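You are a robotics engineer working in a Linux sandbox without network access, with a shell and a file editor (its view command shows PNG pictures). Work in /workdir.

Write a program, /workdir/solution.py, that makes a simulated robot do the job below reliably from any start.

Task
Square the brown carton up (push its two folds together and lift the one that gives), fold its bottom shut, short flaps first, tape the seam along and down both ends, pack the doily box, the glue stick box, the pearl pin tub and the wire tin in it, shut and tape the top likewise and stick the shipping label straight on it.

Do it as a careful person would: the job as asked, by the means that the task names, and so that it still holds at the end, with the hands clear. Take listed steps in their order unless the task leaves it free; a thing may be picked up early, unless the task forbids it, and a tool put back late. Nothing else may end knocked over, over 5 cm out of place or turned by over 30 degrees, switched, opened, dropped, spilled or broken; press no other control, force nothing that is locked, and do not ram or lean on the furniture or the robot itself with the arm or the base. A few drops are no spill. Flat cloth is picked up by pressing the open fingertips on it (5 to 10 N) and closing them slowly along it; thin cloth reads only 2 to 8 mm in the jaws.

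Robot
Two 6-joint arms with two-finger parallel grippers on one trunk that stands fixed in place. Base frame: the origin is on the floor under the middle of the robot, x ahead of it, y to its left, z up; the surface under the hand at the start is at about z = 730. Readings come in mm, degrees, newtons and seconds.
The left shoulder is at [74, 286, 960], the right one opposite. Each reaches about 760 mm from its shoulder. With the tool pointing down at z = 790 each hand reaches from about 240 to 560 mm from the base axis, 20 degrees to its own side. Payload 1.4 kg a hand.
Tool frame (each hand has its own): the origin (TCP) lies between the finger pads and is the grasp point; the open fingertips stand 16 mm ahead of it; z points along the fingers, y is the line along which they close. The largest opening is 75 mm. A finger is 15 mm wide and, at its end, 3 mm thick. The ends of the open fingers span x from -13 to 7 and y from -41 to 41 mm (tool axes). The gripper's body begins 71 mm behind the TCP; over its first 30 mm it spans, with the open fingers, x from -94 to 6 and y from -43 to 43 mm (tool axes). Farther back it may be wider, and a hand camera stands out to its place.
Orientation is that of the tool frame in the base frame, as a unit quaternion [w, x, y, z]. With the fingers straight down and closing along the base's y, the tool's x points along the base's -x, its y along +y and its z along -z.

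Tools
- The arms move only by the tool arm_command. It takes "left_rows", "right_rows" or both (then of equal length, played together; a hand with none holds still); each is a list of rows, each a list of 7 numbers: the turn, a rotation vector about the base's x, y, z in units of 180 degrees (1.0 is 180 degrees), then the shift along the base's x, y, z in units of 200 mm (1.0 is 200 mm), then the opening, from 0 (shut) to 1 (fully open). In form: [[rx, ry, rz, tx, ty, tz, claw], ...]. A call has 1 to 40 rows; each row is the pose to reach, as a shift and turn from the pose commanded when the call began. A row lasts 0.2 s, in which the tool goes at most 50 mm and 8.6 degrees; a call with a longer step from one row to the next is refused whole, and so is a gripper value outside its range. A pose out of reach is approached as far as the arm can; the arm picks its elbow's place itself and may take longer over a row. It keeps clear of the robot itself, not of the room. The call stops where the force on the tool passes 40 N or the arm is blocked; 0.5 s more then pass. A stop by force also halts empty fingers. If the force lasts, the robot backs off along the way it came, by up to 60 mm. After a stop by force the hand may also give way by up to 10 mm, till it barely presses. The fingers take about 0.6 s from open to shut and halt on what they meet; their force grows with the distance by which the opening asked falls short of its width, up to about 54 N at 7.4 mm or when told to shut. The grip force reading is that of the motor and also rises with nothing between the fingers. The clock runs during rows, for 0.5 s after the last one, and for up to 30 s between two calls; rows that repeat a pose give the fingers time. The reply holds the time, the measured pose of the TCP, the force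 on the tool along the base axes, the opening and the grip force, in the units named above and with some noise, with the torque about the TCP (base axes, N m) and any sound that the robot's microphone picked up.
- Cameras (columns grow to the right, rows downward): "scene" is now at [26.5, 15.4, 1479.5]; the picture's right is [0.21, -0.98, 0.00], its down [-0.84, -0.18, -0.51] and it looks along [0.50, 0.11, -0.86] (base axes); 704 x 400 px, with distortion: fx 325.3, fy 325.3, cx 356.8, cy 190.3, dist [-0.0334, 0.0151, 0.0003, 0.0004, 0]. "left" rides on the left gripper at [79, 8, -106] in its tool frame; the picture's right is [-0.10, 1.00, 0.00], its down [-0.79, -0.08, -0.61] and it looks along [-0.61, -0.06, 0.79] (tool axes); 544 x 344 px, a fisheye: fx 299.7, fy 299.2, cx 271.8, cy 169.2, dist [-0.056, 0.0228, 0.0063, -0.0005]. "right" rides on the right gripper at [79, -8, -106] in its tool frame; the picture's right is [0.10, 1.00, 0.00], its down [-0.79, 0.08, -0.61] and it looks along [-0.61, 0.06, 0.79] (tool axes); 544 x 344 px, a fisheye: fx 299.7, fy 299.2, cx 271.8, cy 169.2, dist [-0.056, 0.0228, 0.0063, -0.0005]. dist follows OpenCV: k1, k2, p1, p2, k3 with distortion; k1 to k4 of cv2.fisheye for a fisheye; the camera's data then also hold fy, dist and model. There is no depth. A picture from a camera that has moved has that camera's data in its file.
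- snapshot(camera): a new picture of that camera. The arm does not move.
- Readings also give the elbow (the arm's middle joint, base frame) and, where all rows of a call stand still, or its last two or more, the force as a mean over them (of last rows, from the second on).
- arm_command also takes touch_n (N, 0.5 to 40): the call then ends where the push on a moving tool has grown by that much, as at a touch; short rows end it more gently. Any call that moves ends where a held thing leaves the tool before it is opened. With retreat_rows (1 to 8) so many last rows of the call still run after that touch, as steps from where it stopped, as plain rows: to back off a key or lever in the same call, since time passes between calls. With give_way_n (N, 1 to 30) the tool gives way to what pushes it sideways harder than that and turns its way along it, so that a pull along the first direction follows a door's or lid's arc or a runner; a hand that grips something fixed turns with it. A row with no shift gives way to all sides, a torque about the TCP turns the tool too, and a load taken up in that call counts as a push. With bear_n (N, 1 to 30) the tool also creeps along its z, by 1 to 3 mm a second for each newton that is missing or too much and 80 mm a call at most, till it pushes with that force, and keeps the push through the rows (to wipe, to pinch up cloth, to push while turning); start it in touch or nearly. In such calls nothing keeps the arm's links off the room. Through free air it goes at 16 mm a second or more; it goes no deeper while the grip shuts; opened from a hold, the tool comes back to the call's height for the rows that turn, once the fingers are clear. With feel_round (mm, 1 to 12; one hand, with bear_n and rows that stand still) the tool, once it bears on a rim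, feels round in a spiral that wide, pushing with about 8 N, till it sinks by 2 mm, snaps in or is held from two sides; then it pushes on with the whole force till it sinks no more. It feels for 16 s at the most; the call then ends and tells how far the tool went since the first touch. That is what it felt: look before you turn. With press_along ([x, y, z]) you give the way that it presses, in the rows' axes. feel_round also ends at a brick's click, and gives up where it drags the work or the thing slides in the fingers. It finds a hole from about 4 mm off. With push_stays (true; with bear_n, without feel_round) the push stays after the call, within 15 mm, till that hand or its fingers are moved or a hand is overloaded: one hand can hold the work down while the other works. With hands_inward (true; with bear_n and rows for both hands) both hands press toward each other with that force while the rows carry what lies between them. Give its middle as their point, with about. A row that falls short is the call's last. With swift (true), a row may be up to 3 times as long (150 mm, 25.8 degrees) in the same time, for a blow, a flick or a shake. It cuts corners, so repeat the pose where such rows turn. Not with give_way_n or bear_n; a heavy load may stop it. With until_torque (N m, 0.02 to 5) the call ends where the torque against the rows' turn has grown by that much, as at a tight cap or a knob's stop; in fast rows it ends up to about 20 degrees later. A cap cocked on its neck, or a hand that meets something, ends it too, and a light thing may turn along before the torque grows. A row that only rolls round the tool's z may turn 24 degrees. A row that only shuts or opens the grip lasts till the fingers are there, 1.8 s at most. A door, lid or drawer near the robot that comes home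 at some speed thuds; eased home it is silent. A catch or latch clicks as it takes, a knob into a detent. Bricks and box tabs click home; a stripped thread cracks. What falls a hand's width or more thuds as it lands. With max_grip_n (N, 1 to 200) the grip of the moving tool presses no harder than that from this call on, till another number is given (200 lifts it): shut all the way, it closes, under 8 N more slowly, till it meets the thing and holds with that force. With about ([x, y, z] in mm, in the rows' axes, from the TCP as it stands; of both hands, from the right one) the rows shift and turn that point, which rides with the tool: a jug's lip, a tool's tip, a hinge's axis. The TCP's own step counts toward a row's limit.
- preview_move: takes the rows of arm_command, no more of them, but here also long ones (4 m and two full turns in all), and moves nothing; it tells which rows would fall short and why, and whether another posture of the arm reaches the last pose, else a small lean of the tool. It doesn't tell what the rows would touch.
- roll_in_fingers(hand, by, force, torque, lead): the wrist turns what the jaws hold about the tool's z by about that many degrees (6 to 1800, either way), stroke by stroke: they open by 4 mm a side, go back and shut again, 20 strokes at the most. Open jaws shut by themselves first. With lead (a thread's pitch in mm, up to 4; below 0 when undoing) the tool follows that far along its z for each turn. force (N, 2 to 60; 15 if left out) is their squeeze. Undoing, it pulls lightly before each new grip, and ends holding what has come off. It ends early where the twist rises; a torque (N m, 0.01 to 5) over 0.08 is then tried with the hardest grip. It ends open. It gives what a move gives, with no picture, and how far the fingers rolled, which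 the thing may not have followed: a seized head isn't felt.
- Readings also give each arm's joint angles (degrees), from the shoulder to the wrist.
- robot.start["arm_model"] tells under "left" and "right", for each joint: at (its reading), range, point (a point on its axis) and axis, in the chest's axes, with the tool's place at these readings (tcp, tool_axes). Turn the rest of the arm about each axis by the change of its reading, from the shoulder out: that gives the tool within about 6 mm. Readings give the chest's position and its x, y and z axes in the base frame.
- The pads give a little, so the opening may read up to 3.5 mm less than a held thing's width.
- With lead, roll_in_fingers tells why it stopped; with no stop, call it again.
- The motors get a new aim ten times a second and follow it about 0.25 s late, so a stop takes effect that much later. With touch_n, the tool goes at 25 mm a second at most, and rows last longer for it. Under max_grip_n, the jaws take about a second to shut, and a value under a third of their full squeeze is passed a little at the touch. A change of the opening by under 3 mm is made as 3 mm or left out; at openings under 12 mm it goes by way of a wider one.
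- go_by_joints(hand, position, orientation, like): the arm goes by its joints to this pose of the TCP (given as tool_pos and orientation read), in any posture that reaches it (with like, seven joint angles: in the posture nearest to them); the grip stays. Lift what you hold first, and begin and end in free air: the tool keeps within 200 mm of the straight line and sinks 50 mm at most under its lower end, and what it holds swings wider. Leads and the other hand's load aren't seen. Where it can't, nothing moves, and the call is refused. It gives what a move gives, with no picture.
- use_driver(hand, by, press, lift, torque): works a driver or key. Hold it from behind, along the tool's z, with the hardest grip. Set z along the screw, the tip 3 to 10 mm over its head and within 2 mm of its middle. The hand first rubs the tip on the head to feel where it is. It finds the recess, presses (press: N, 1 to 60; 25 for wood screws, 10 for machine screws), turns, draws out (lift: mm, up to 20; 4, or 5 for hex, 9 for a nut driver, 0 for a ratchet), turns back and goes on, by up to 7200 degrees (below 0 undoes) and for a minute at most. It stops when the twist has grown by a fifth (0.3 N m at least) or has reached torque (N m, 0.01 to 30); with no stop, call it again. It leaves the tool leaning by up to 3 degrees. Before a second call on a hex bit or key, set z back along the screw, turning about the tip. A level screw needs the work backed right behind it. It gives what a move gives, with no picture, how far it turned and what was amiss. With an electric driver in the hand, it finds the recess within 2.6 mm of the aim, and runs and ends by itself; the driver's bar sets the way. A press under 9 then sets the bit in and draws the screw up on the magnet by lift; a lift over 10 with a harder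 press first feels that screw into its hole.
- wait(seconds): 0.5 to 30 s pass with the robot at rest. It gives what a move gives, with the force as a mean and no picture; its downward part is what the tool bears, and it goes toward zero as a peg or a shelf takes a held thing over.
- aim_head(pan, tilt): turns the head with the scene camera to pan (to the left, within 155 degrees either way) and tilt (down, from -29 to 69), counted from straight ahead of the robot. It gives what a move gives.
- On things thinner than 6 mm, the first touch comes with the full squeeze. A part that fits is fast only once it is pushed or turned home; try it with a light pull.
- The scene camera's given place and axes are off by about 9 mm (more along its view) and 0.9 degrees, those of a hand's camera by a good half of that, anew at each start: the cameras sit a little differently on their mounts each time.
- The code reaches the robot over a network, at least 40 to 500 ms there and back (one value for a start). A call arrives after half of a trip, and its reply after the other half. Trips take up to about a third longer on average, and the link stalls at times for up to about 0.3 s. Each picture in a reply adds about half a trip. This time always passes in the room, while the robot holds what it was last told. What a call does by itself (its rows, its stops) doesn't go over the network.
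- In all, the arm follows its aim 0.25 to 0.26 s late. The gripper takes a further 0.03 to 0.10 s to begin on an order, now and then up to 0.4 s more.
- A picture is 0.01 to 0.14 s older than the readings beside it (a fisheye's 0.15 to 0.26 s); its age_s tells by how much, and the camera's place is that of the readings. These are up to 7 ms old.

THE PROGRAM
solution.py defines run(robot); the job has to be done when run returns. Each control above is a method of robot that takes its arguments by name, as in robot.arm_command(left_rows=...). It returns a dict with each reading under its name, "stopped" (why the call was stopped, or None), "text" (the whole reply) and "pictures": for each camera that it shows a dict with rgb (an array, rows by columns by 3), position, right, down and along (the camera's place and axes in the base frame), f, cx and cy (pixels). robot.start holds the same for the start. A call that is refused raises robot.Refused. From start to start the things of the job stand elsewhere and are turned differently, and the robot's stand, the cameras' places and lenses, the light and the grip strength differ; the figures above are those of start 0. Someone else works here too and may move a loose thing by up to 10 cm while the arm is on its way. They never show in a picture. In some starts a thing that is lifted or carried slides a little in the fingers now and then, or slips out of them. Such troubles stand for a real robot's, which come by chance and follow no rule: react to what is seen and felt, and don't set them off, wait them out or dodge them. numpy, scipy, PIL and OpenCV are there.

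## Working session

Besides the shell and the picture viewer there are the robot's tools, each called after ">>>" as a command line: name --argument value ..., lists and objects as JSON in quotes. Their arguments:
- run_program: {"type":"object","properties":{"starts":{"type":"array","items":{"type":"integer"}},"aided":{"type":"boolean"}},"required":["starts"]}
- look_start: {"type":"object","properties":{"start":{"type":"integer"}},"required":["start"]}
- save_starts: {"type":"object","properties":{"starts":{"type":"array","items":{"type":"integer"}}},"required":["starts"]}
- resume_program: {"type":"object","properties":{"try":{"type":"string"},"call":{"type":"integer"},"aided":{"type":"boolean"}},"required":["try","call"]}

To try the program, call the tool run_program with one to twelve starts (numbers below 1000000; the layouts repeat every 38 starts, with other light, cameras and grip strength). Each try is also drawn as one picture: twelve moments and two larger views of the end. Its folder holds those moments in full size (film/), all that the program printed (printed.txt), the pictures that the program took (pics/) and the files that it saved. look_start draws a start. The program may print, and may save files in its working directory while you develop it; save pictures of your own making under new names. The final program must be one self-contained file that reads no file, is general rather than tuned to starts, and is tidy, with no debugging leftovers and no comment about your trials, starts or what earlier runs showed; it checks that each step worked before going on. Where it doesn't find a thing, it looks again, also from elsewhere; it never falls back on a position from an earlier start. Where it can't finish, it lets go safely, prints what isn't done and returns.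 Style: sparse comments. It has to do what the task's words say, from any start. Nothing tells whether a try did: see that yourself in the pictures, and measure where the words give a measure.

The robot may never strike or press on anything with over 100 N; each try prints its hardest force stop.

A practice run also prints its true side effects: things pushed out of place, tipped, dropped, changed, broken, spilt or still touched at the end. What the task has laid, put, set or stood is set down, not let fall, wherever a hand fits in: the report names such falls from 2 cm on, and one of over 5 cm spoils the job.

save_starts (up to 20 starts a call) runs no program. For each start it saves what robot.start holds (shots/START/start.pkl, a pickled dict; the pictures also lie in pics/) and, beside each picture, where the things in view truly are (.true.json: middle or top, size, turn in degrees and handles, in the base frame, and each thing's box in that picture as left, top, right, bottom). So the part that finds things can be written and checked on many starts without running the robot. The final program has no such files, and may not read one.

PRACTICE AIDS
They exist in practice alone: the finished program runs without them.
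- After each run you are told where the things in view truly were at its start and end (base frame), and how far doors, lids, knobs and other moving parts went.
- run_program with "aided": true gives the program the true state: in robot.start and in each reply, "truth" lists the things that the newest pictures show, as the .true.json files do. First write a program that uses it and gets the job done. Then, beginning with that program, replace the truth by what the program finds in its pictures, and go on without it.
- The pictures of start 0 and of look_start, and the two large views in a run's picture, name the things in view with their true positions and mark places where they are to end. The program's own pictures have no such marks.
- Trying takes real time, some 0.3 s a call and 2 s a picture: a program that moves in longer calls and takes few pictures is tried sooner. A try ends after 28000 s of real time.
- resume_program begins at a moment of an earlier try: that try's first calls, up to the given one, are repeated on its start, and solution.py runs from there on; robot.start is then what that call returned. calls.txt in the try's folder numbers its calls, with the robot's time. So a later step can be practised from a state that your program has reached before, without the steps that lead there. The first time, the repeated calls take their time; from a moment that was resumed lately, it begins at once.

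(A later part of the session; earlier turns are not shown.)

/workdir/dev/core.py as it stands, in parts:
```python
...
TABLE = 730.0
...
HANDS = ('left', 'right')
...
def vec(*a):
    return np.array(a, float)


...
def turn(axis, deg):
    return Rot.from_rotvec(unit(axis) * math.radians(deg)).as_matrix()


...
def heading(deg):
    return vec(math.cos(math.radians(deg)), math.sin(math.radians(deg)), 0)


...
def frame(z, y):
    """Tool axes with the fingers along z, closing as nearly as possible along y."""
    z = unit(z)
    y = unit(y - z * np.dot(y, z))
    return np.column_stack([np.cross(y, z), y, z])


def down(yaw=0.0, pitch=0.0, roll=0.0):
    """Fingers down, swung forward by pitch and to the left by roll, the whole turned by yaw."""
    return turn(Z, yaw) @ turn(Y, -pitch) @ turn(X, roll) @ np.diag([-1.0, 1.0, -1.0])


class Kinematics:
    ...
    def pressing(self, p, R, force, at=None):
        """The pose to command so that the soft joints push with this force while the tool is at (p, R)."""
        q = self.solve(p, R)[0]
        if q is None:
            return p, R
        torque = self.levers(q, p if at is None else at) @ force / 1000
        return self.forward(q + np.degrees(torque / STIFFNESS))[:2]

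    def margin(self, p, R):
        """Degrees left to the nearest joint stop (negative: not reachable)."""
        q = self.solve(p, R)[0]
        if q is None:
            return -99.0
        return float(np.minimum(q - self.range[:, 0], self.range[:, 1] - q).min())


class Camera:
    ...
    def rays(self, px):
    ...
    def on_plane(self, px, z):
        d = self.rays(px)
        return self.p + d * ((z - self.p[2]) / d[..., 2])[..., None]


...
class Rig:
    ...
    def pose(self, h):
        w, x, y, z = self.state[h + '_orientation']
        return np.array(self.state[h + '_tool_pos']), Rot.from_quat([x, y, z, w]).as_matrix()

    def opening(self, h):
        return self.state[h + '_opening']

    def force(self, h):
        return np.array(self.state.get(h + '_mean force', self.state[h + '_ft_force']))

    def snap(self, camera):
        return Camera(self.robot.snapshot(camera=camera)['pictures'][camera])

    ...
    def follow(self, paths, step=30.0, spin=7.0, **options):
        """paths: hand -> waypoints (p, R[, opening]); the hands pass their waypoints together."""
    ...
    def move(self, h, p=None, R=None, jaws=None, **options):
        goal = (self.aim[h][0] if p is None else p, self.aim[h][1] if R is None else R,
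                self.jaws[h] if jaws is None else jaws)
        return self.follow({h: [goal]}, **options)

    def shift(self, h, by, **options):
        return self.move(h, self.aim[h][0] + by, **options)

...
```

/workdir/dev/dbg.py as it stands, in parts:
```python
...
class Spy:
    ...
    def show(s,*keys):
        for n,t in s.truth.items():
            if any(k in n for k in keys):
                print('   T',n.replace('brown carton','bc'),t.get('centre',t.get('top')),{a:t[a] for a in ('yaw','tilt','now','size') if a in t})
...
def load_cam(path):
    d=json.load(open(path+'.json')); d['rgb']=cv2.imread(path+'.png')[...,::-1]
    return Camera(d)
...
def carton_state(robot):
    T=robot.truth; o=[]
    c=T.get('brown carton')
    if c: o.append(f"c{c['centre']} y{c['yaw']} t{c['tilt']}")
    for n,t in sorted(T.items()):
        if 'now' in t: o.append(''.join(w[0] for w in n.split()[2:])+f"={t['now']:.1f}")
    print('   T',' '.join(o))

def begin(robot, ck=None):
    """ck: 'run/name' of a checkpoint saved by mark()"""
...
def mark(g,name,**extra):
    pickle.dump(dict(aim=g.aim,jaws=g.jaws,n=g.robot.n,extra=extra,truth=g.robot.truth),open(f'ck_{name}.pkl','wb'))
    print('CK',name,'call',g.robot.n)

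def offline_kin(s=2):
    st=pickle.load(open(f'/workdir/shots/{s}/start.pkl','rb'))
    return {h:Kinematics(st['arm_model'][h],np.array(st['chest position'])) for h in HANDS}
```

View /workdir/tmp/a.png

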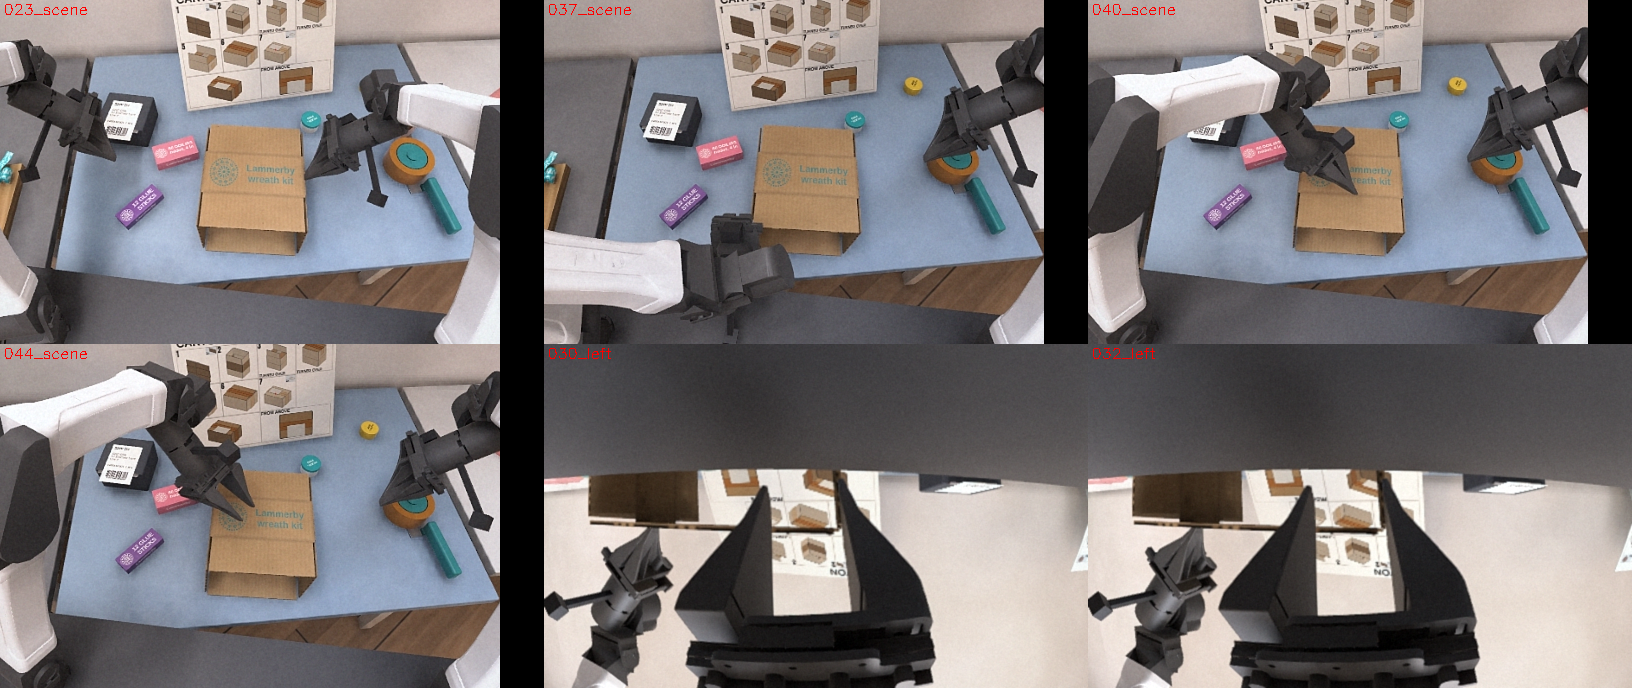

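```bash
cd /workdir; cat > tmp/p1.py <<'EOF'
import sys; sys.path.insert(0,'/workdir/dev')
from dbg import *
c=load_cam('runs/018_start2/pics/030_left'); print(c.p)
im=c.rgb.astype(int).sum(2)
for x in (150,400):
    col=im[:200,x]; y=np.argmax(col>450); d=c.rays(vec(x,y)); print(x,y,d,d[2]/d[0])
s=load_cam('runs/018_start2/pics/044_scene'); print(s.p)
im=s.rgb.astype(int)
for x in (200,260,300):
    col=im[250:400,x]; y=250+np.argmax(col[:,2]<110); d=s.rays(vec(x,y)); print(x,y,d[0]/d[2],[s.on_plane(vec(x,y),z) for z in(820,840)])
EOF
python3 tmp/p1.py
```

```text
[111.9  91.3 867.9]
150 178 [ 0.9 -0.4 -0. ] -0.040554669408668156
400 144 [ 0.9  0.4 -0.1] -0.10929519269206737
[  30.9    7.4 1482.7]
200 312 -0.20790190203545442 [array([168.7, 310.6, 820. ]), array([164.5, 301.5, 840. ])]
260 254 -0.39388220404896457 [array([291.9, 227.9, 820. ]), array([284. , 221.2, 840. ])]
300 324 -0.20465818295958738 [array([166.5, 123.3, 820. ]), array([162.4, 119.8, 840. ])]
```

```bash
cd /workdir; cat > tmp/k6.py <<'EOF'
import sys; sys.path.insert(0,'/workdir/dev')
from dbg import *
K=offline_kin()
HP=np.array([[x,y,z] for x in(-94,6) for y in(-43,43) for z in(-71,-101)]+[[92,0,-100],[-44,30,-166],[-44,-30,-166],[-84,0,-166],[-4,0,-166]])
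def low(p,R): return (p+HP@R.T)
for beta in(90,75,57):
  for cx,cy in((400,-50),(440,-50)):
    n=heading(beta); f=heading(beta-90)
    print('beta',beta,cx,cy)
    for z in(800,900):
      row=f'  z{z}'
      for sg in(-120,-90,-60,-30,0,30,60,90,120):
        # sg=0: camera toward the robot, line vertical ; +90 camera up
        x0=-f*math.cos(math.radians(sg))+Z*math.sin(math.radians(sg))
        y=np.cross(n,x0); best=(-99,0)
        for tau in range(-45,41,5):
            R=turn(y,tau)@frame(n,y); p=vec(cx,cy,z)-n*74-R@vec(0,0,16)
            m=K['right'].margin(p,R); P=low(p,R)
            if P[:,2].min()<755: continue
            if ((P[:,0]<175)&(P[:,2]<875)).any(): continue
            if m>best[0]: best=(m,tau)
        row+=f' {best[0]:4.0f}({best[1]:3d})'
      print(row)
EOF
python3 tmp/k6.py
```

```text
beta 90 400 -50
  z800   29( 30)   39( 40)   26( 30)   -6(  5)  -10( -5)    6(-45)   28(-35)   28(-30)   28(-35)
  z900   36( 40)   39( 40)   13( 20)  -17(  5)    2( -5)   27(-30)   28(-30)   28(-30)   19(-20)
beta 90 440 -50
  z800   38( 35)   39( 40)   19( 25)  -18(  5)   -1( -5)   16(-45)   28(-35)   28(-30)   21(-35)
  z900   42( 40)   39( 40)    8( 10)  -27(  5)    6(-10)   28(-35)   28(-30)   28(-30)   14(-15)
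beta 75 400 -50
  z800   17( 40)   39( 40)   32( 40)   15( 30)  -14( 10)  -19(-45)    5(-35)    1(-45)    4(-45)
  z900   26( 40)   46( 40)   32( 40)   11( 25)   -1( 10)   12(-30)    5(-35)    1(-45)    4(-45)
beta 75 440 -50
  z800   26( 40)   45( 40)   32( 40)   13( 30)   -5( 10)   -6(-45)    6(-35)    2(-45)    5(-45)
  z900   34( 40)   45( 40)   28( 40)   11( 25)    4(  5)   15(-30)    6(-35)    2(-45)    5(-45)
beta 57 400 -50
  z800   13( 40)   24( 40)   37( 40)   18( 20)  -17( 30)  -31(-45)  -17(-35)  -29(-45)  -31(-45)
  z900   22( 40)   35( 40)   37( 40)   21( 15)   -4( 30)   -1(-40)  -17(-30)  -29(-45)  -31(-45)
beta 57 440 -50
  z800   20( 40)   34( 40)   36( 40)   17( 20)   -8( 30)  -18(-45)  -15(-35)  -27(-45)  -30(-45)
  z900   28( 40)   43( 40)   36( 40)   21( 15)    2( 30)    4(-35)  -15(-35)  -27(-45)  -30(-45)
```

```bash
cd /workdir; cat > solution.py <<'EOF'
import sys; sys.path.insert(0,'/workdir/dev')
from dbg import *
def run(robot):
    robot,g,ex=begin(robot,'018/erect')
    c=vec(386,-11,730); u=heading(-87); v=np.cross(Z,u)
    th=math.radians(85.7)
    mid=c+Z*(3.5+70*math.sin(th))+u*70*math.cos(th)
    def hand(s,wa,flip,tau):
        w=v*math.cos(math.radians(wa))-Z*math.sin(math.radians(wa))
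        return frame(-s*u*math.cos(math.radians(tau))+w*math.sin(math.radians(tau)),np.cross(u,w)*flip)
    S={'left':-1,'right':1}; J={'left':0,'right':45}
    R={'left':hand(-1,42,1,38),'right':hand(1,38,-1,32)}
    tip={h:R[h]@vec(7,0,16) for h in HANDS}
    P=lambda h,d: mid+S[h]*u*(103.5+d)-tip[h]+Z*6
    for h in HANDS: print(h,g.kin[h].margin(P(h,30),R[h]),g.kin[h].margin(P(h,30)+Z*100,R[h]))
    g.move('left',vec(380,150,960),down(0,0,-30))
    g.follow({h:[(P(h,60)+Z*110,R[h],J[h]),(P(h,35),R[h])] for h in HANDS})
    g.snap('scene'); carton_state(robot)
    g.follow({h:[(P(h,2),R[h])] for h in HANDS},step=8)
    carton_state(robot)
    def carry(rows,F=6):
        m=sum(g.pose(h)[0]+g.pose(h)[1]@vec(7,0,16) for h in HANDS)/2
        g.state=robot.arm_command(**{h+'_rows':[r+[J[h]/75] for r in rows] for h in HANDS},bear_n=F,hands_inward=True,about=[float(x) for x in m-g.pose('right')[0]])
        carton_state(robot)
    carry([[0,0,0,0,0,0]]*8)
    g.snap('scene')
    rows=[]
    for k in range(1,31):
        t=k/30; a=np.clip((t-0.1)/0.9,0,1)*84
        rows.append([*map(float,-u*a/180),*map(float,(Z*min(1,t*2.5)*75)/200)])
    carry(rows)
    g.snap('scene'); carton_state(robot); robot.show('left wall','right wall','back wall')
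    carry([[0,0,0,0,0,-k*3.5/200] for k in range(1,11)])
    for h in HANDS: g.aim[h]=g.pose(h)
    g.follow({h:[(g.aim[h][0]+S[h]*u*35,g.aim[h][1])] for h in HANDS},step=5)
    g.snap('scene'); carton_state(robot); robot.show('left wall','right wall','back wall')
    mark(g,'erect')
EOF
```

```text
(no output)
```

>>> resume_program --try "runs/018_start2" --call 33 --aided true

```text
start 2: the program ran to its end; ended at 78 s after 11 calls; force stops 0; side effects: kit carton back is still touched; picture: runs/019_start2/film.png
truly, at the start (base frame, mm): brown carton middle [386.0, 0.0, 732.0], turned -88.0 degrees; doily box middle [496.0, 194.0, 746.0], turned -64.0 degrees; brown carton inside top [347.0, -1.0, 803.0], turned -88.0 degrees; glue stick box middle [346.0, 247.0, 741.0], turned -36.0 degrees; pearl pin tub middle [630.0, -142.0, 747.0], turned 127.0 degrees; wire tin middle [788.0, -315.0, 743.0], turned 159.0 degrees; shipping label middle [539.0, 330.0, 805.0], turned -91.0 degrees; doily ruffle middle [202.0, 558.0, 769.0], turned -16.0 degrees; doily ruffle middle [285.0, 574.0, 769.0], turned 31.0 degrees; doily ruffle middle [186.0, 643.0, 769.0], turned -157.0 degrees; doily ruffle middle [268.0, 659.0, 769.0], turned -110.0 degrees; ribbon bow middle [390.0, 595.0, 762.0], turned 101.0 degrees; teal tape gun middle [497.0, -400.0, 759.0], turned 16.0 degrees; pick board middle [277.0, 617.0, 743.0], turned -79.0 degrees; doily ruffle middle [351.0, 675.0, 769.0], turned -63.0 degrees; brown carton right bottom flap middle [315.0, -173.0, 734.0], turned to -0.0 degrees (shut 90.0, open 0.0)
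truly, at the end (base frame, mm): brown carton middle [395.0, 35.0, 732.0], turned -90.0 degrees; doily box middle [496.0, 196.0, 746.0], turned -63.0 degrees; glue stick box middle [346.0, 247.0, 741.0], turned -36.0 degrees; shipping label middle [539.0, 330.0, 805.0], turned -91.0 degrees; brown carton back wall middle [395.0, 5.0, 872.0], turned to 102.5 degrees (shut 90.0, open 0.0); brown carton back bottom flap middle [313.0, 5.0, 872.0], turned to -0.2 degrees (shut 90.0, open 0.0); brown carton back top flap middle [476.0, 4.0, 872.0], turned to 0.0 degrees (shut 90.0, open 0.0); brown carton right wall middle [394.0, -82.0, 802.0], turned to 77.5 degrees (shut 90.0, open 0.0); brown carton right top flap middle [472.0, -83.0, 801.0], turned to -0.0 degrees (shut 90.0, open 0.0); brown carton right bottom flap middle [317.0, -81.0, 802.0], turned to 1.3 degrees (shut 90.0, open 0.0); brown carton left wall middle [396.0, 122.0, 802.0], turned to 77.5 degrees (shut 90.0, open 0.0); brown carton left bottom flap middle [318.0, 122.0, 802.0], turned to 0.0 degrees (shut 90.0, open 0.0); brown carton left top flap middle [473.0, 121.0, 802.0], turned to 0.2 degrees (shut 90.0, open 0.0); brown carton front bottom flap middle [314.0, 35.0, 732.0], turned to 0.2 degrees (shut 90.0, open 0.0); label feeder middle [565.0, 330.0, 767.0], turned -91.0 degrees; teal tape gun middle [497.0, -400.0, 759.0], turned 16.0 degrees
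truly, parts that move: brown carton right bottom flap turns from 90 (shut) to 0 (open) degrees: -0 at the start, -0 to 6.2 on the way, 1.3 at the end; brown carton right wall turns from 90 (shut) to 0 (open) degrees: 91.7 at the start, 74.5 to 135 on the way, 77.5 at the end; brown carton back wall turns from 90 (shut) to 0 (open) degrees: 88.3 at the start, 45 to 105.5 on the way, 102.5 at the end; brown carton right top flap turns from 90 (shut) to 0 (open) degrees: -0 at the start, -0 to -0 on the way, -0 at the end; brown carton back bottom flap turns from 90 (shut) to 0 (open) degrees: 0 at the start, -0.2 to 0 on the way, -0.2 at the end; brown carton back top flap turns from 90 (shut) to 0 (open) degrees: 0 at the start, 0 to 0 on the way, 0 at the end; brown carton front bottom flap turns from 90 (shut) to 0 (open) degrees: 0 at the start, 0 to 0.2 on the way, 0.2 at the end; brown carton left wall turns from 90 (shut) to 0 (open) degrees: 91.7 at the start, 74.5 to 135 on the way, 77.5 at the end
left 10.379245067413763 16.390264291988103
right 15.519450949082852 19.783115288941644
  #34 arm_  L [379.4 146.6 961. ] F[ 1.8 -0.5  1.5] o30.0 g0.0   
  #35 arm_  L [365.1 128.6 821.5] F[0.6 0.9 1.6] o0.0 g43.2 R [ 381.6 -167.9  819.3] F[-0.8 -1.3  2. ] o46.0 g0.0   
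   T c[386.0, -11.0, 732.0] y-87.0 t0 bbf=0.0 btf=0.0 bw=94.3 fbf=0.0 ftf=0.0 lbf=0.0 ltf=0.0 lw=85.7 rbf=-0.0 rtf=-0.0 rw=85.7
  #37 arm_  L [369.7  99.2 820.2] F[ 0.1  3.8 -1.1] o0.0 g42.6 R [ 381.1 -138.1  813.9] F[-0.5 -4.   0.6] o46.0 g0.0   
   T c[388.0, -10.0, 732.0] y-85.0 t0 bbf=0.0 btf=0.0 bw=96.6 fbf=0.0 ftf=0.0 lbf=0.0 ltf=0.0 lw=83.4 rbf=2.7 rtf=-0.0 rw=83.4
  #38 arm_ {'bear_n': 6, 'hands_inward': True, 'about': [5.83955953291229, 120.08196951683645, -6.5482001862510515]} L [371.4  99.3 817.2] F[-1.2  6.5  1.6] o0.0 g42.8 R [ 382.5 -136.2  811.3] F[ 0.8 -7.   0.1] o46.0 g0.0   
   T c[389.0, -10.0, 732.0] y-84.0 t0 bbf=0.0 btf=0.0 bw=96.7 fbf=0.0 ftf=0.0 lbf=0.0 ltf=0.0 lw=83.3 rbf=6.2 rtf=-0.0 rw=83.3
  #40 arm_ {'bear_n': 6, 'hands_inward': True, 'about': [6.156576970789274, 119.30024231046941, -6.9164002052111755]} L [392.5  14.3 896.8] F[-3.3  0.5  0.1] o0.0 g42.8 R [395.6 -49.6 902.6] F[ 1.5 -1.1  3.4] o46.0 g0.0   
   T c[395.0, 35.0, 732.0] y-90.0 t0 bbf=-0.2 btf=0.0 bw=105.5 fbf=0.1 ftf=0.0 lbf=0.0 ltf=0.2 lw=74.5 rbf=1.3 rtf=-0.0 rw=74.5
   T c[395.0, 35.0, 732.0] y-90.0 t0 bbf=-0.2 btf=0.0 bw=105.5 fbf=0.1 ftf=0.0 lbf=0.0 ltf=0.2 lw=74.5 rbf=1.3 rtf=-0.0 rw=74.5
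   T bc left wall [396.0, 118.0, 802.0] {'now': 74.5}
   T bc right wall [394.0, -86.0, 801.0] {'now': 74.5}
   T bc back wall [395.0, -2.0, 870.0] {'now': 105.5}
  #42 arm_ {'bear_n': 6, 'hands_inward': True, 'about': [-9.815455227596772, 32.44616062588333, -15.215901968988192]} L [390.2  -4.9 882.4] F[ 3.4 10.3 17.4] o0.0 g42.7 R [394.5 -22.6 900.4] F[  2.6 -12.   25.4] o44.8 g0.1   
   T c[395.0, 35.0, 732.0] y-90.0 t0 bbf=-0.2 btf=0.0 bw=93.0 fbf=0.2 ftf=0.0 lbf=0.0 ltf=0.2 lw=87.1 rbf=1.3 rtf=-0.0 rw=87.1
  #43 arm_  L [390.4  17.  880.9] F[-2.4 -2.3  6. ] o0.0 g43.3 R [397.1 -48.3 898.3] F[ 0.9 -1.7 17.5] o45.2 g0.1   
   T c[395.0, 35.0, 732.0] y-90.0 t0 bbf=-0.2 btf=0.0 bw=102.4 fbf=0.2 ftf=0.0 lbf=0.0 ltf=0.2 lw=77.6 rbf=1.3 rtf=-0.0 rw=77.6
   T bc left wall [396.0, 122.0, 802.0] {'now': 77.6}
   T bc right wall [394.0, -82.0, 802.0] {'now': 77.6}
   T bc back wall [395.0, 5.0, 872.0] {'now': 102.4}
CK erect call 44
```

```bash
cd /workdir; python3 dev/montage.py last scene left -c 4 -s 1.1 -r 170,60,550,320
```

```text
/workdir/runs/019_start2 5 (572, 1672, 3)
```

View /workdir/tmp/a.png

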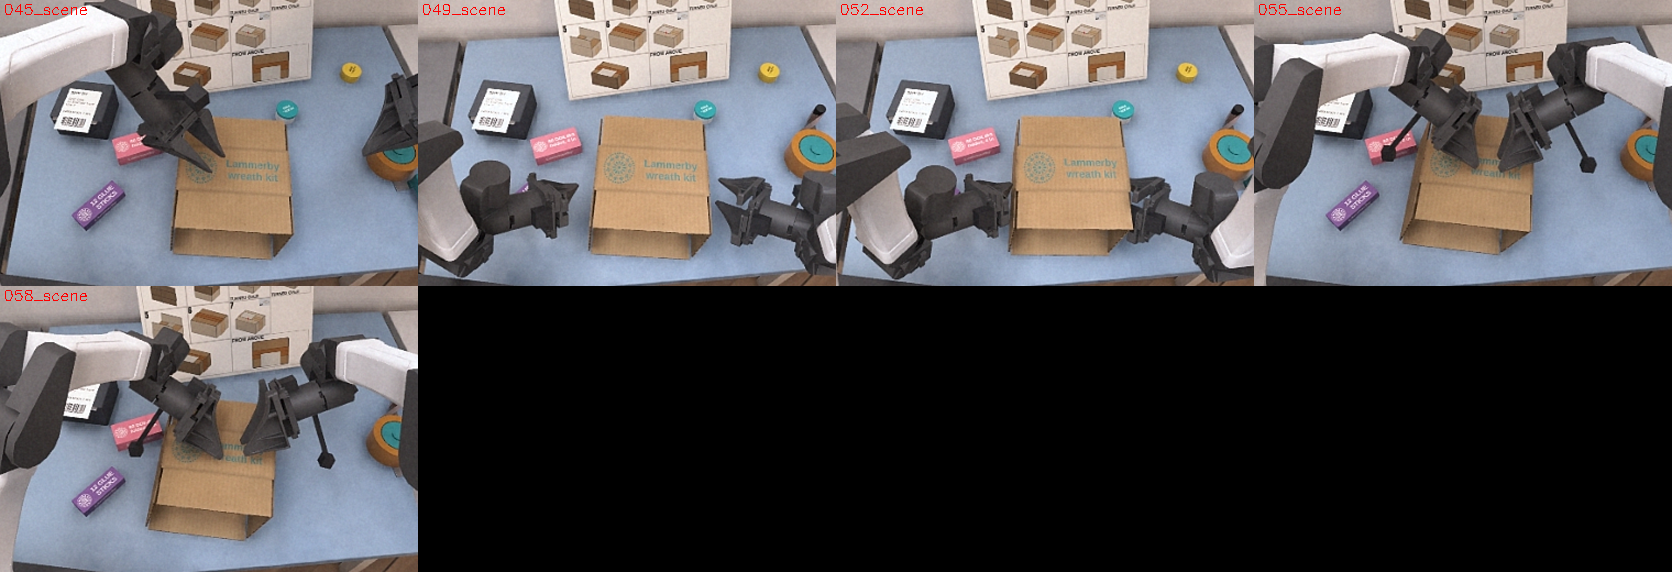

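```bash
cd /workdir; cat >> dev/dbg.py <<'EOF'

HP=np.array([[x,y,z] for x in(-94,6) for y in(-43,43) for z in(-71,-101)]+[[94,y,z] for y in(-20,20) for z in(-92,-120)]+[[-44,35,-166],[-44,-35,-166],[-84,0,-166],[-4,0,-166]],float)
def plate_clear(p,R):
    P=p+HP@R.T
    return np.maximum(P[:,0]-160,P[:,2]-862).min()
EOF
cat > tmp/k7.py <<'EOF'
import sys; sys.path.insert(0,'/workdir/dev')
from dbg import *
K=offline_kin()
h='left'
for s,nm in((-1,'left flap'),(1,'right flap')):
  print(nm,'grasp margin/plate for pitch 20,30,40')
  for cx,cy,yaw in((330,-60,-55),(330,-60,-70),(330,20,-70),(330,-140,-70),(370,-60,-55),(370,-60,-70),(370,-60,-85),(420,-60,-70),(420,-60,-55)):
    u=heading(yaw); v=np.cross(Z,u); c=vec(cx,cy,730)
    p=c+s*u*102-v*95+Z*(73+15)
    print(f'  {cx},{cy},{yaw}: ',' '.join(f'{K[h].margin(p,down(yaw+270,-pt)):4.0f}/{min(plate_clear(p-k*down(yaw+270,-pt)[:,2],down(yaw+270,-pt)) for k in(0,25,50)):3.0f}' for pt in(20,30,40)))
  print(' final, lean -70,-60,-50,-40')
  for cx,cy in((400,-100),(400,-30)):
    for yf in(-40,-30,-20,-10,0):
        u=heading(yf)
        print(f'  {cx},{cy},{yf}: ',' '.join(f"{K[h].margin(vec(cx,cy,950)+s*u*102,down(yf+270,l)):4.0f}" for l in(70,60,50,40)))
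EOF
python3 tmp/k7.py
```

```text
left flap grasp margin/plate for pitch 20,30,40
  330,-60,-55:    34/ -9   28/-30   20/-50
  330,-60,-70:    39/ -9   45/-30   42/-50
  330,20,-70:    36/ -9   40/-30   43/-50
  330,-140,-70:    36/ -9   33/-30   29/-50
  370,-60,-55:    35/ -9   30/-30   23/-47
  370,-60,-70:    32/ -9   37/-30   42/-39
  370,-60,-85:    10/ -9   14/-14   17/-30
  420,-60,-70:    24/ 14   28/ -3   32/-12
  420,-60,-55:    35/  7   32/ -7   27/-13
 final, lean -70,-60,-50,-40
  400,-100,-40:     2   10   13   14
  400,-100,-30:    19   29   33   28
  400,-100,-20:    25   34   44   40
  400,-100,-10:    36   43   51   49
  400,-100,0:    48   54   60   55
  400,-30,-40:   -12    0    7   12
  400,-30,-30:    16   24   25   25
  400,-30,-20:    20   30   41   37
  400,-30,-10:    28   37   46   47
  400,-30,0:    40   47   55   55
right flap grasp margin/plate for pitch 20,30,40
  330,-60,-55:   -99/ 25  -99/ 14  -99/  1
  330,-60,-70:   -99/ -5  -99/ -9  -99/-27
  330,20,-70:    32/ -5   31/ -9   29/-27
  330,-140,-70:   -99/ -5  -99/ -9  -99/-27
  370,-60,-55:   -99/ 58  -99/ 40  -99/ 28
  370,-60,-70:   -99/ 25  -99/ 14  -99/ -3
  370,-60,-85:    18/  8   20/ -8   22/-16
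  420,-60,-70:   -99/ 66  -99/ 43  -99/ 32
  420,-60,-55:   -99/101  -99/ 87  -99/ 74
 final, lean -70,-60,-50,-40
  400,-100,-40:   -99  -99  -99  -99
  400,-100,-30:   -99  -99  -99  -99
  400,-100,-20:   -99  -99  -99  -99
  400,-100,-10:    27  -99  -99  -99
  400,-100,0:    34   41   28  -99
  400,-30,-40:   -99  -99  -99  -99
  400,-30,-30:   -99  -99  -99  -99
  400,-30,-20:   -99  -99  -99  -99
  400,-30,-10:    22   32   13  -99
  400,-30,0:    28   36   38   19
```

```bash
cd /workdir; cat > solution.py <<'EOF'
import sys; sys.path.insert(0,'/workdir/dev')
from dbg import *
def run(robot):
    robot,g,ex=begin(robot)
    t=robot.truth['brown carton']; c=vec(*t['centre'][:2],730); yaw=t['yaw']
    RL=lambda y: down(y+90,0,-35); RR=lambda y: down(y+90,0,40)
    RH={'left':RL,'right':RR}; at={'left':-50,'right':190}
    u=heading(yaw)
    g.follow({h:[(c+u*at[h]+Z*120,RH[h](yaw),0),(c+u*at[h]+Z*42,RH[h](yaw))] for h in HANDS})
    z={}
    for h in HANDS:
        g.shift(h,-Z*45,step=4,touch_n=6); z[h]=g.pose(h)[0][2]-730
    c1=vec(432,0,730); y1=-95
    P={h:[] for h in HANDS}
    for t in [0,0]+list(np.linspace(0,1,12))+[1]:
        y=yaw+(y1-yaw)*t
        for h in HANDS: P[h].append(g.kin[h].pressing(c+(c1-c)*t+heading(y)*at[h]+Z*z[h],RH[h](y),-Z*6))
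    g.follow(P); g.snap('scene'); carton_state(robot)
    t=robot.truth['brown carton']; c=vec(*t['centre'][:2],730); yaw=t['yaw']; u=heading(yaw); v=np.cross(Z,u)
    at={'left':-100-40,'right':239+42}; R={'left':down(yaw+90,0,-40),'right':down(yaw+90,0,45)}
    g.follow({h:[(g.aim[h][0]+Z*30,g.aim[h][1]),(c+u*at[h]+Z*45,R[h]),(c+u*at[h]+Z*32,R[h])] for h in HANDS})
    p={}
    for h in HANDS:
        g.shift(h,-Z*45,step=4,touch_n=6); p[h]=g.pose(h)[0]
    p['right']=p['right']+Z*4
    g.follow({'left':[(p['left'],R['left']),(p['left']+u*30,R['left'])],'right':[(p['right'],R['right']),(p['right']-u*33,R['right'])]},step=5)
    for k in range(6):
        if np.dot(g.force('right'),u)>2.5 and np.dot(g.force('left'),u)<-2.5: break
        g.follow({'left':[(g.aim['left'][0]+u*2,R['left'])],'right':[(g.aim['right'][0]-u*2,R['right'])]})
    a=g.pose('left')[0]; b=g.pose('right')[0]
    kl,kr=g.kin['left'],g.kin['right']
    seq=[(4,0),(8,0),(12,0),(14,3),(14,8),(16,14),(18,20)]
    g.follow({'left':[kl.pressing(a,R['left'],u*F-Z*2) for F,dz in seq],'right':[kr.pressing(b+Z*dz,R['right'],-u*F) for F,dz in seq]})
    carton_state(robot)
    mark(g,'open',a=a,b=b,c=c,yaw=yaw)
EOF
```

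```text
(no output)
```

>>> run_program --starts '[2]' --aided true

```text
start 2: the program ran to its end; ended at 23 s after 10 calls; force stops 0; side effects: kit carton is still touched; kit carton left is still touched; kit carton right is still touched; picture: runs/020_start2/film.png
truly, at the start (base frame, mm): brown carton middle [386.0, 0.0, 732.0], turned -88.0 degrees; doily box middle [496.0, 194.0, 746.0], turned -64.0 degrees; brown carton inside top [347.0, -1.0, 803.0], turned -88.0 degrees; glue stick box middle [346.0, 247.0, 741.0], turned -36.0 degrees; pearl pin tub middle [630.0, -142.0, 747.0], turned 127.0 degrees; wire tin middle [788.0, -315.0, 743.0], turned 159.0 degrees; shipping label middle [539.0, 330.0, 805.0], turned -91.0 degrees; doily ruffle middle [202.0, 558.0, 769.0], turned -16.0 degrees; doily ruffle middle [285.0, 574.0, 769.0], turned 31.0 degrees; doily ruffle middle [186.0, 643.0, 769.0], turned -157.0 degrees; doily ruffle middle [268.0, 659.0, 769.0], turned -110.0 degrees; ribbon bow middle [390.0, 595.0, 762.0], turned 101.0 degrees; teal tape gun middle [497.0, -400.0, 759.0], turned 16.0 degrees; pick board middle [277.0, 617.0, 743.0], turned -79.0 degrees; doily ruffle middle [351.0, 675.0, 769.0], turned -63.0 degrees; brown carton right bottom flap middle [315.0, -173.0, 734.0], turned to -0.0 degrees (shut 90.0, open 0.0)
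truly, at the end (base frame, mm): brown carton middle [418.0, -1.0, 737.0], turned -95.0 degrees; doily box middle [496.0, 193.0, 746.0], turned -64.0 degrees; brown carton inside top [379.0, 7.0, 809.0], turned -95.0 degrees; glue stick box middle [346.0, 247.0, 741.0], turned -36.0 degrees; pearl pin tub middle [630.0, -142.0, 747.0], turned 127.0 degrees; wire tin middle [788.0, -315.0, 743.0], turned 159.0 degrees; shipping label middle [539.0, 330.0, 805.0], turned -91.0 degrees; brown carton left wall middle [421.0, 30.0, 742.0], turned to 2.0 degrees (shut 90.0, open 0.0); brown carton right wall middle [403.0, -170.0, 748.0], turned to 2.0 degrees (shut 90.0, open 0.0); brown carton left bottom flap middle [344.0, 37.0, 742.0], turned to 0.0 degrees (shut 90.0, open 0.0); brown carton right bottom flap middle [326.0, -163.0, 748.0], turned to -0.0 degrees (shut 90.0, open 0.0); brown carton back wall middle [406.0, -139.0, 753.0], turned to 178.0 degrees (shut 90.0, open 0.0); brown carton left top flap middle [498.0, 23.0, 742.0], turned to 0.0 degrees (shut 90.0, open 0.0); brown carton front bottom flap middle [337.0, 7.0, 737.0], turned to 0.0 degrees (shut 90.0, open 0.0); brown carton back bottom flap middle [325.0, -132.0, 753.0], turned to 0.0 degrees (shut 90.0, open 0.0); brown carton back top flap middle [487.0, -147.0, 753.0], turned to 0.0 degrees (shut 90.0, open 0.0)
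truly, parts that move: brown carton right bottom flap turns from 90 (shut) to 0 (open) degrees: -0 at the start, -0 to -0 on the way, -0 at the end; brown carton right wall turns from 90 (shut) to 0 (open) degrees: 2 at the start, 2 to 2 on the way, 2 at the end; brown carton left wall turns from 90 (shut) to 0 (open) degrees: 2 at the start, 2 to 2 on the way, 2 at the end; brown carton back wall turns from 90 (shut) to 0 (open) degrees: 178 at the start, 178 to 178 on the way, 178 at the end; brown carton left bottom flap turns from 90 (shut) to 0 (open) degrees: 0 at the start, 0 to 0 on the way, 0 at the end; brown carton right top flap turns from 90 (shut) to 0 (open) degrees: -0 at the start, -0 to -0 on the way, -0 at the end; brown carton left top flap turns from 90 (shut) to 0 (open) degrees: 0 at the start, 0 to 0 on the way, 0 at the end; brown carton back top flap turns from 90 (shut) to 0 (open) degrees: 0 at the start, 0 to 0 on the way, 0 at the end
  #1 arm_  L [381.6  51.1 774.4] F[-1.2  0.8  1.4] o0.0 g43.0 R [ 392.5 -191.   772.5] F[-1.   1.3  1.4] o0.0 g43.0   
  #2 arm_ {'touch_n': 6} L [383.2  49.4 748.5] F[ 0.3 -0.2  1.8] o0.0 g43.0  stopped in row 8 (left hand): touch [line] 
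  #3 arm_ {'touch_n': 6} R [ 391.7 -189.4  758.8] F[ 1.2  0.2 -0.4] o0.0 g43.4  stopped in row 6 (right hand): touch [line] 
  #4 arm_  L [424.2  51.2 749. ] F[-4.2  0.8  5.2] o0.0 g43.2 R [ 402.8 -190.5  757.9] F[-1.3 -0.7  6.5] o0.0 g42.8   
   T c[418.0, -1.0, 732.0] y-95.0 t0 bbf=0.0 btf=0.0 bw=178.0 fbf=0.0 lbf=0.0 ltf=0.0 lw=2.0 rbf=-0.0 rtf=-0.0 rw=2.0
  #6 arm_  L [432.3 139.4 762.3] F[0.4 0.9 0.4] o0.0 g42.9 R [ 391.4 -280.2  761.4] F[-1.   0.6  0.2] o0.0 g43.4   
  #7 arm_ {'touch_n': 6} L [428.9 137.4 743.1] F[1.8 0.2 0.4] o0.0 g42.6  stopped in row 8 (left hand): touch [line] 
  #8 arm_ {'touch_n': 6} R [ 390.4 -278.8  745.8] F[ 0.7 -1.  -0.4] o0.0 g43.2  stopped in row 7 (right hand): touch [line] 
  #9 arm_  L [423.2 110.5 742.4] F[0.4 5.2 0.8] o0.0 g43.1 R [ 390.5 -248.9  746.1] F[-0.7 -4.9  1.1] o0.0 g43.2   
  #10 arm_  L [421.5 106.9 743. ] F[ 0.2 16.8  1.6] o0.0 g43.5 R [ 388.4 -246.3  764.9] F[ -1.1 -14.5  -0.7] o0.0 g43.1   
   T c[418.0, -1.0, 737.0] y-95.0 t3 bbf=0.0 btf=0.0 bw=178.0 fbf=0.0 lbf=0.0 ltf=0.0 lw=2.0 rbf=-0.0 rtf=-0.0 rw=2.0
CK open call 10
```

```bash
cd /workdir; cat > dev/job.py <<'EOF'
from core import *

LENGTH, WIDTH, HEIGHT, FLAP, BOARD = 200.0, 140.0, 91.0, 68.0, 3.5
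SIDE = {'left': -1, 'right': 1}


class Job:
    def __init__(self, rig, eyes):
        self.rig, self.eyes = rig, eyes

    def press(self, h, p, R, force):
        return self.rig.kin[h].pressing(p, R, force)

    def touch_down(self, h, depth=45):
        """Lowers a hand until it touches; returns the TCP's place there."""
        self.rig.shift(h, -Z * depth, step=4, touch_n=6)
        return self.rig.pose(h)[0]

    def place_flat(self, goal_x=432, goal_yaw=-95):
        rig = self.rig
        c, yaw = self.eyes.flat()
        at = {'left': -45, 'right': 185}
        R = lambda h, y: down(y + 90, 0, SIDE[h] * 35)
        goal = c + heading(yaw) * 70 - heading(goal_yaw) * 70
        goal[0] = goal_x
        rig.follow({h: [(c + heading(yaw) * at[h] + Z * z, R(h, yaw), 0) for z in (140, 45)] for h in HANDS})
        z = {h: self.touch_down(h)[2] - TABLE for h in HANDS}
        paths = {h: [] for h in HANDS}
        for t in [0, 0, *np.linspace(0, 1, 12), 1]:
            y = yaw + (goal_yaw - yaw) * t
            for h in HANDS:
                spot = lambda a, b: a + heading(b) * at[h] + Z * z[h]
                way = spot(goal, goal_yaw) - spot(c, yaw)
                drag = 3 * min(1, t * 4) * way / max(15, np.linalg.norm(way))
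                paths[h].append(self.press(h, spot(c + (goal - c) * t, y), R(h, y), drag - Z * 5))
        rig.follow(paths)
        rig.follow({h: [(rig.pose(h)[0] + Z * dz, R(h, goal_yaw)) for dz in (0, 30)] for h in HANDS})

    def open_flat(self, gauge):
        rig = self.rig
        c, yaw = self.eyes.flat()
        u = heading(yaw)
        at = {'left': -LENGTH / 2 - 35, 'right': LENGTH / 2 + WIDTH + 42}
        R = {'left': down(yaw + 90, 0, -33), 'right': down(yaw + 90, 0, 45)}
        jaws = {'left': 0, 'right': gauge}
        rig.follow({h: [(c + u * at[h] + Z * z, R[h], jaws[h]) for z in (50, 34)] for h in HANDS})
        p = {h: self.touch_down(h) for h in HANDS}
        for travel in (14, 8, 5, 5, 4, 4, 4, 4, 4, 4, 4):
            p = {h: p[h] - u * SIDE[h] * travel for h in HANDS}
            rig.follow({h: [self.press(h, p[h], R[h], -Z * 2)] for h in HANDS}, step=5)
            if np.dot(rig.force('right') - rig.force('left'), u) > 9:
                break
        a, b = (rig.pose(h)[0] for h in HANDS)
        print('contact',a,b,np.dot(b-a,u),rig.opening('right'))
        ray = lambda deg: u * math.cos(math.radians(deg)) + Z * math.sin(math.radians(deg))
        hinge = b - WIDTH * ray(2)
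        plan = [(2, 8), (2, 13), (3, 15), (5, 16), (8, 17), (12, 17), (17, 16), (23, 14), (29, 12), (35, 10), (40, 9)]
        rig.follow({'left': [self.press('left', a, R['left'], u * f - Z * 2) for _, f in plan],
                    'right': [self.press('right', hinge + WIDTH * ray(t), R['right'], -ray(t / 2) * f) for t, f in plan]})
        span = np.dot(rig.pose('right')[0] - rig.pose('left')[0] - (b - a), u)
        print('span',span,rig.force('left'),rig.force('right'))
        return a,hinge,u,R
EOF
cat >> dev/dbg.py <<'EOF'

class TruthEyes:
    def __init__(s,g): s.g=g; s.r=g.robot
    def flat(s):
        s.g.snap('scene')
        if 'brown carton' not in s.r.truth: s.r.aim_head(pan=0,tilt=60); s.g.snap('scene')
        t=s.r.truth['brown carton']; return vec(*t['centre'][:2],730),t['yaw']
EOF
cat > solution.py <<'EOF'
import sys; sys.path.insert(0,'/workdir/dev')
from dbg import *
from job import *
def run(robot):
    robot,g,ex=begin(robot); robot.quiet=True
    j=Job(g,TruthEyes(g))
    j.place_flat(); print(j.eyes.flat())
    r=j.open_flat(5); carton_state(robot)
    mark(g,'open',r=r)
EOF
```

```text
(no output)
```

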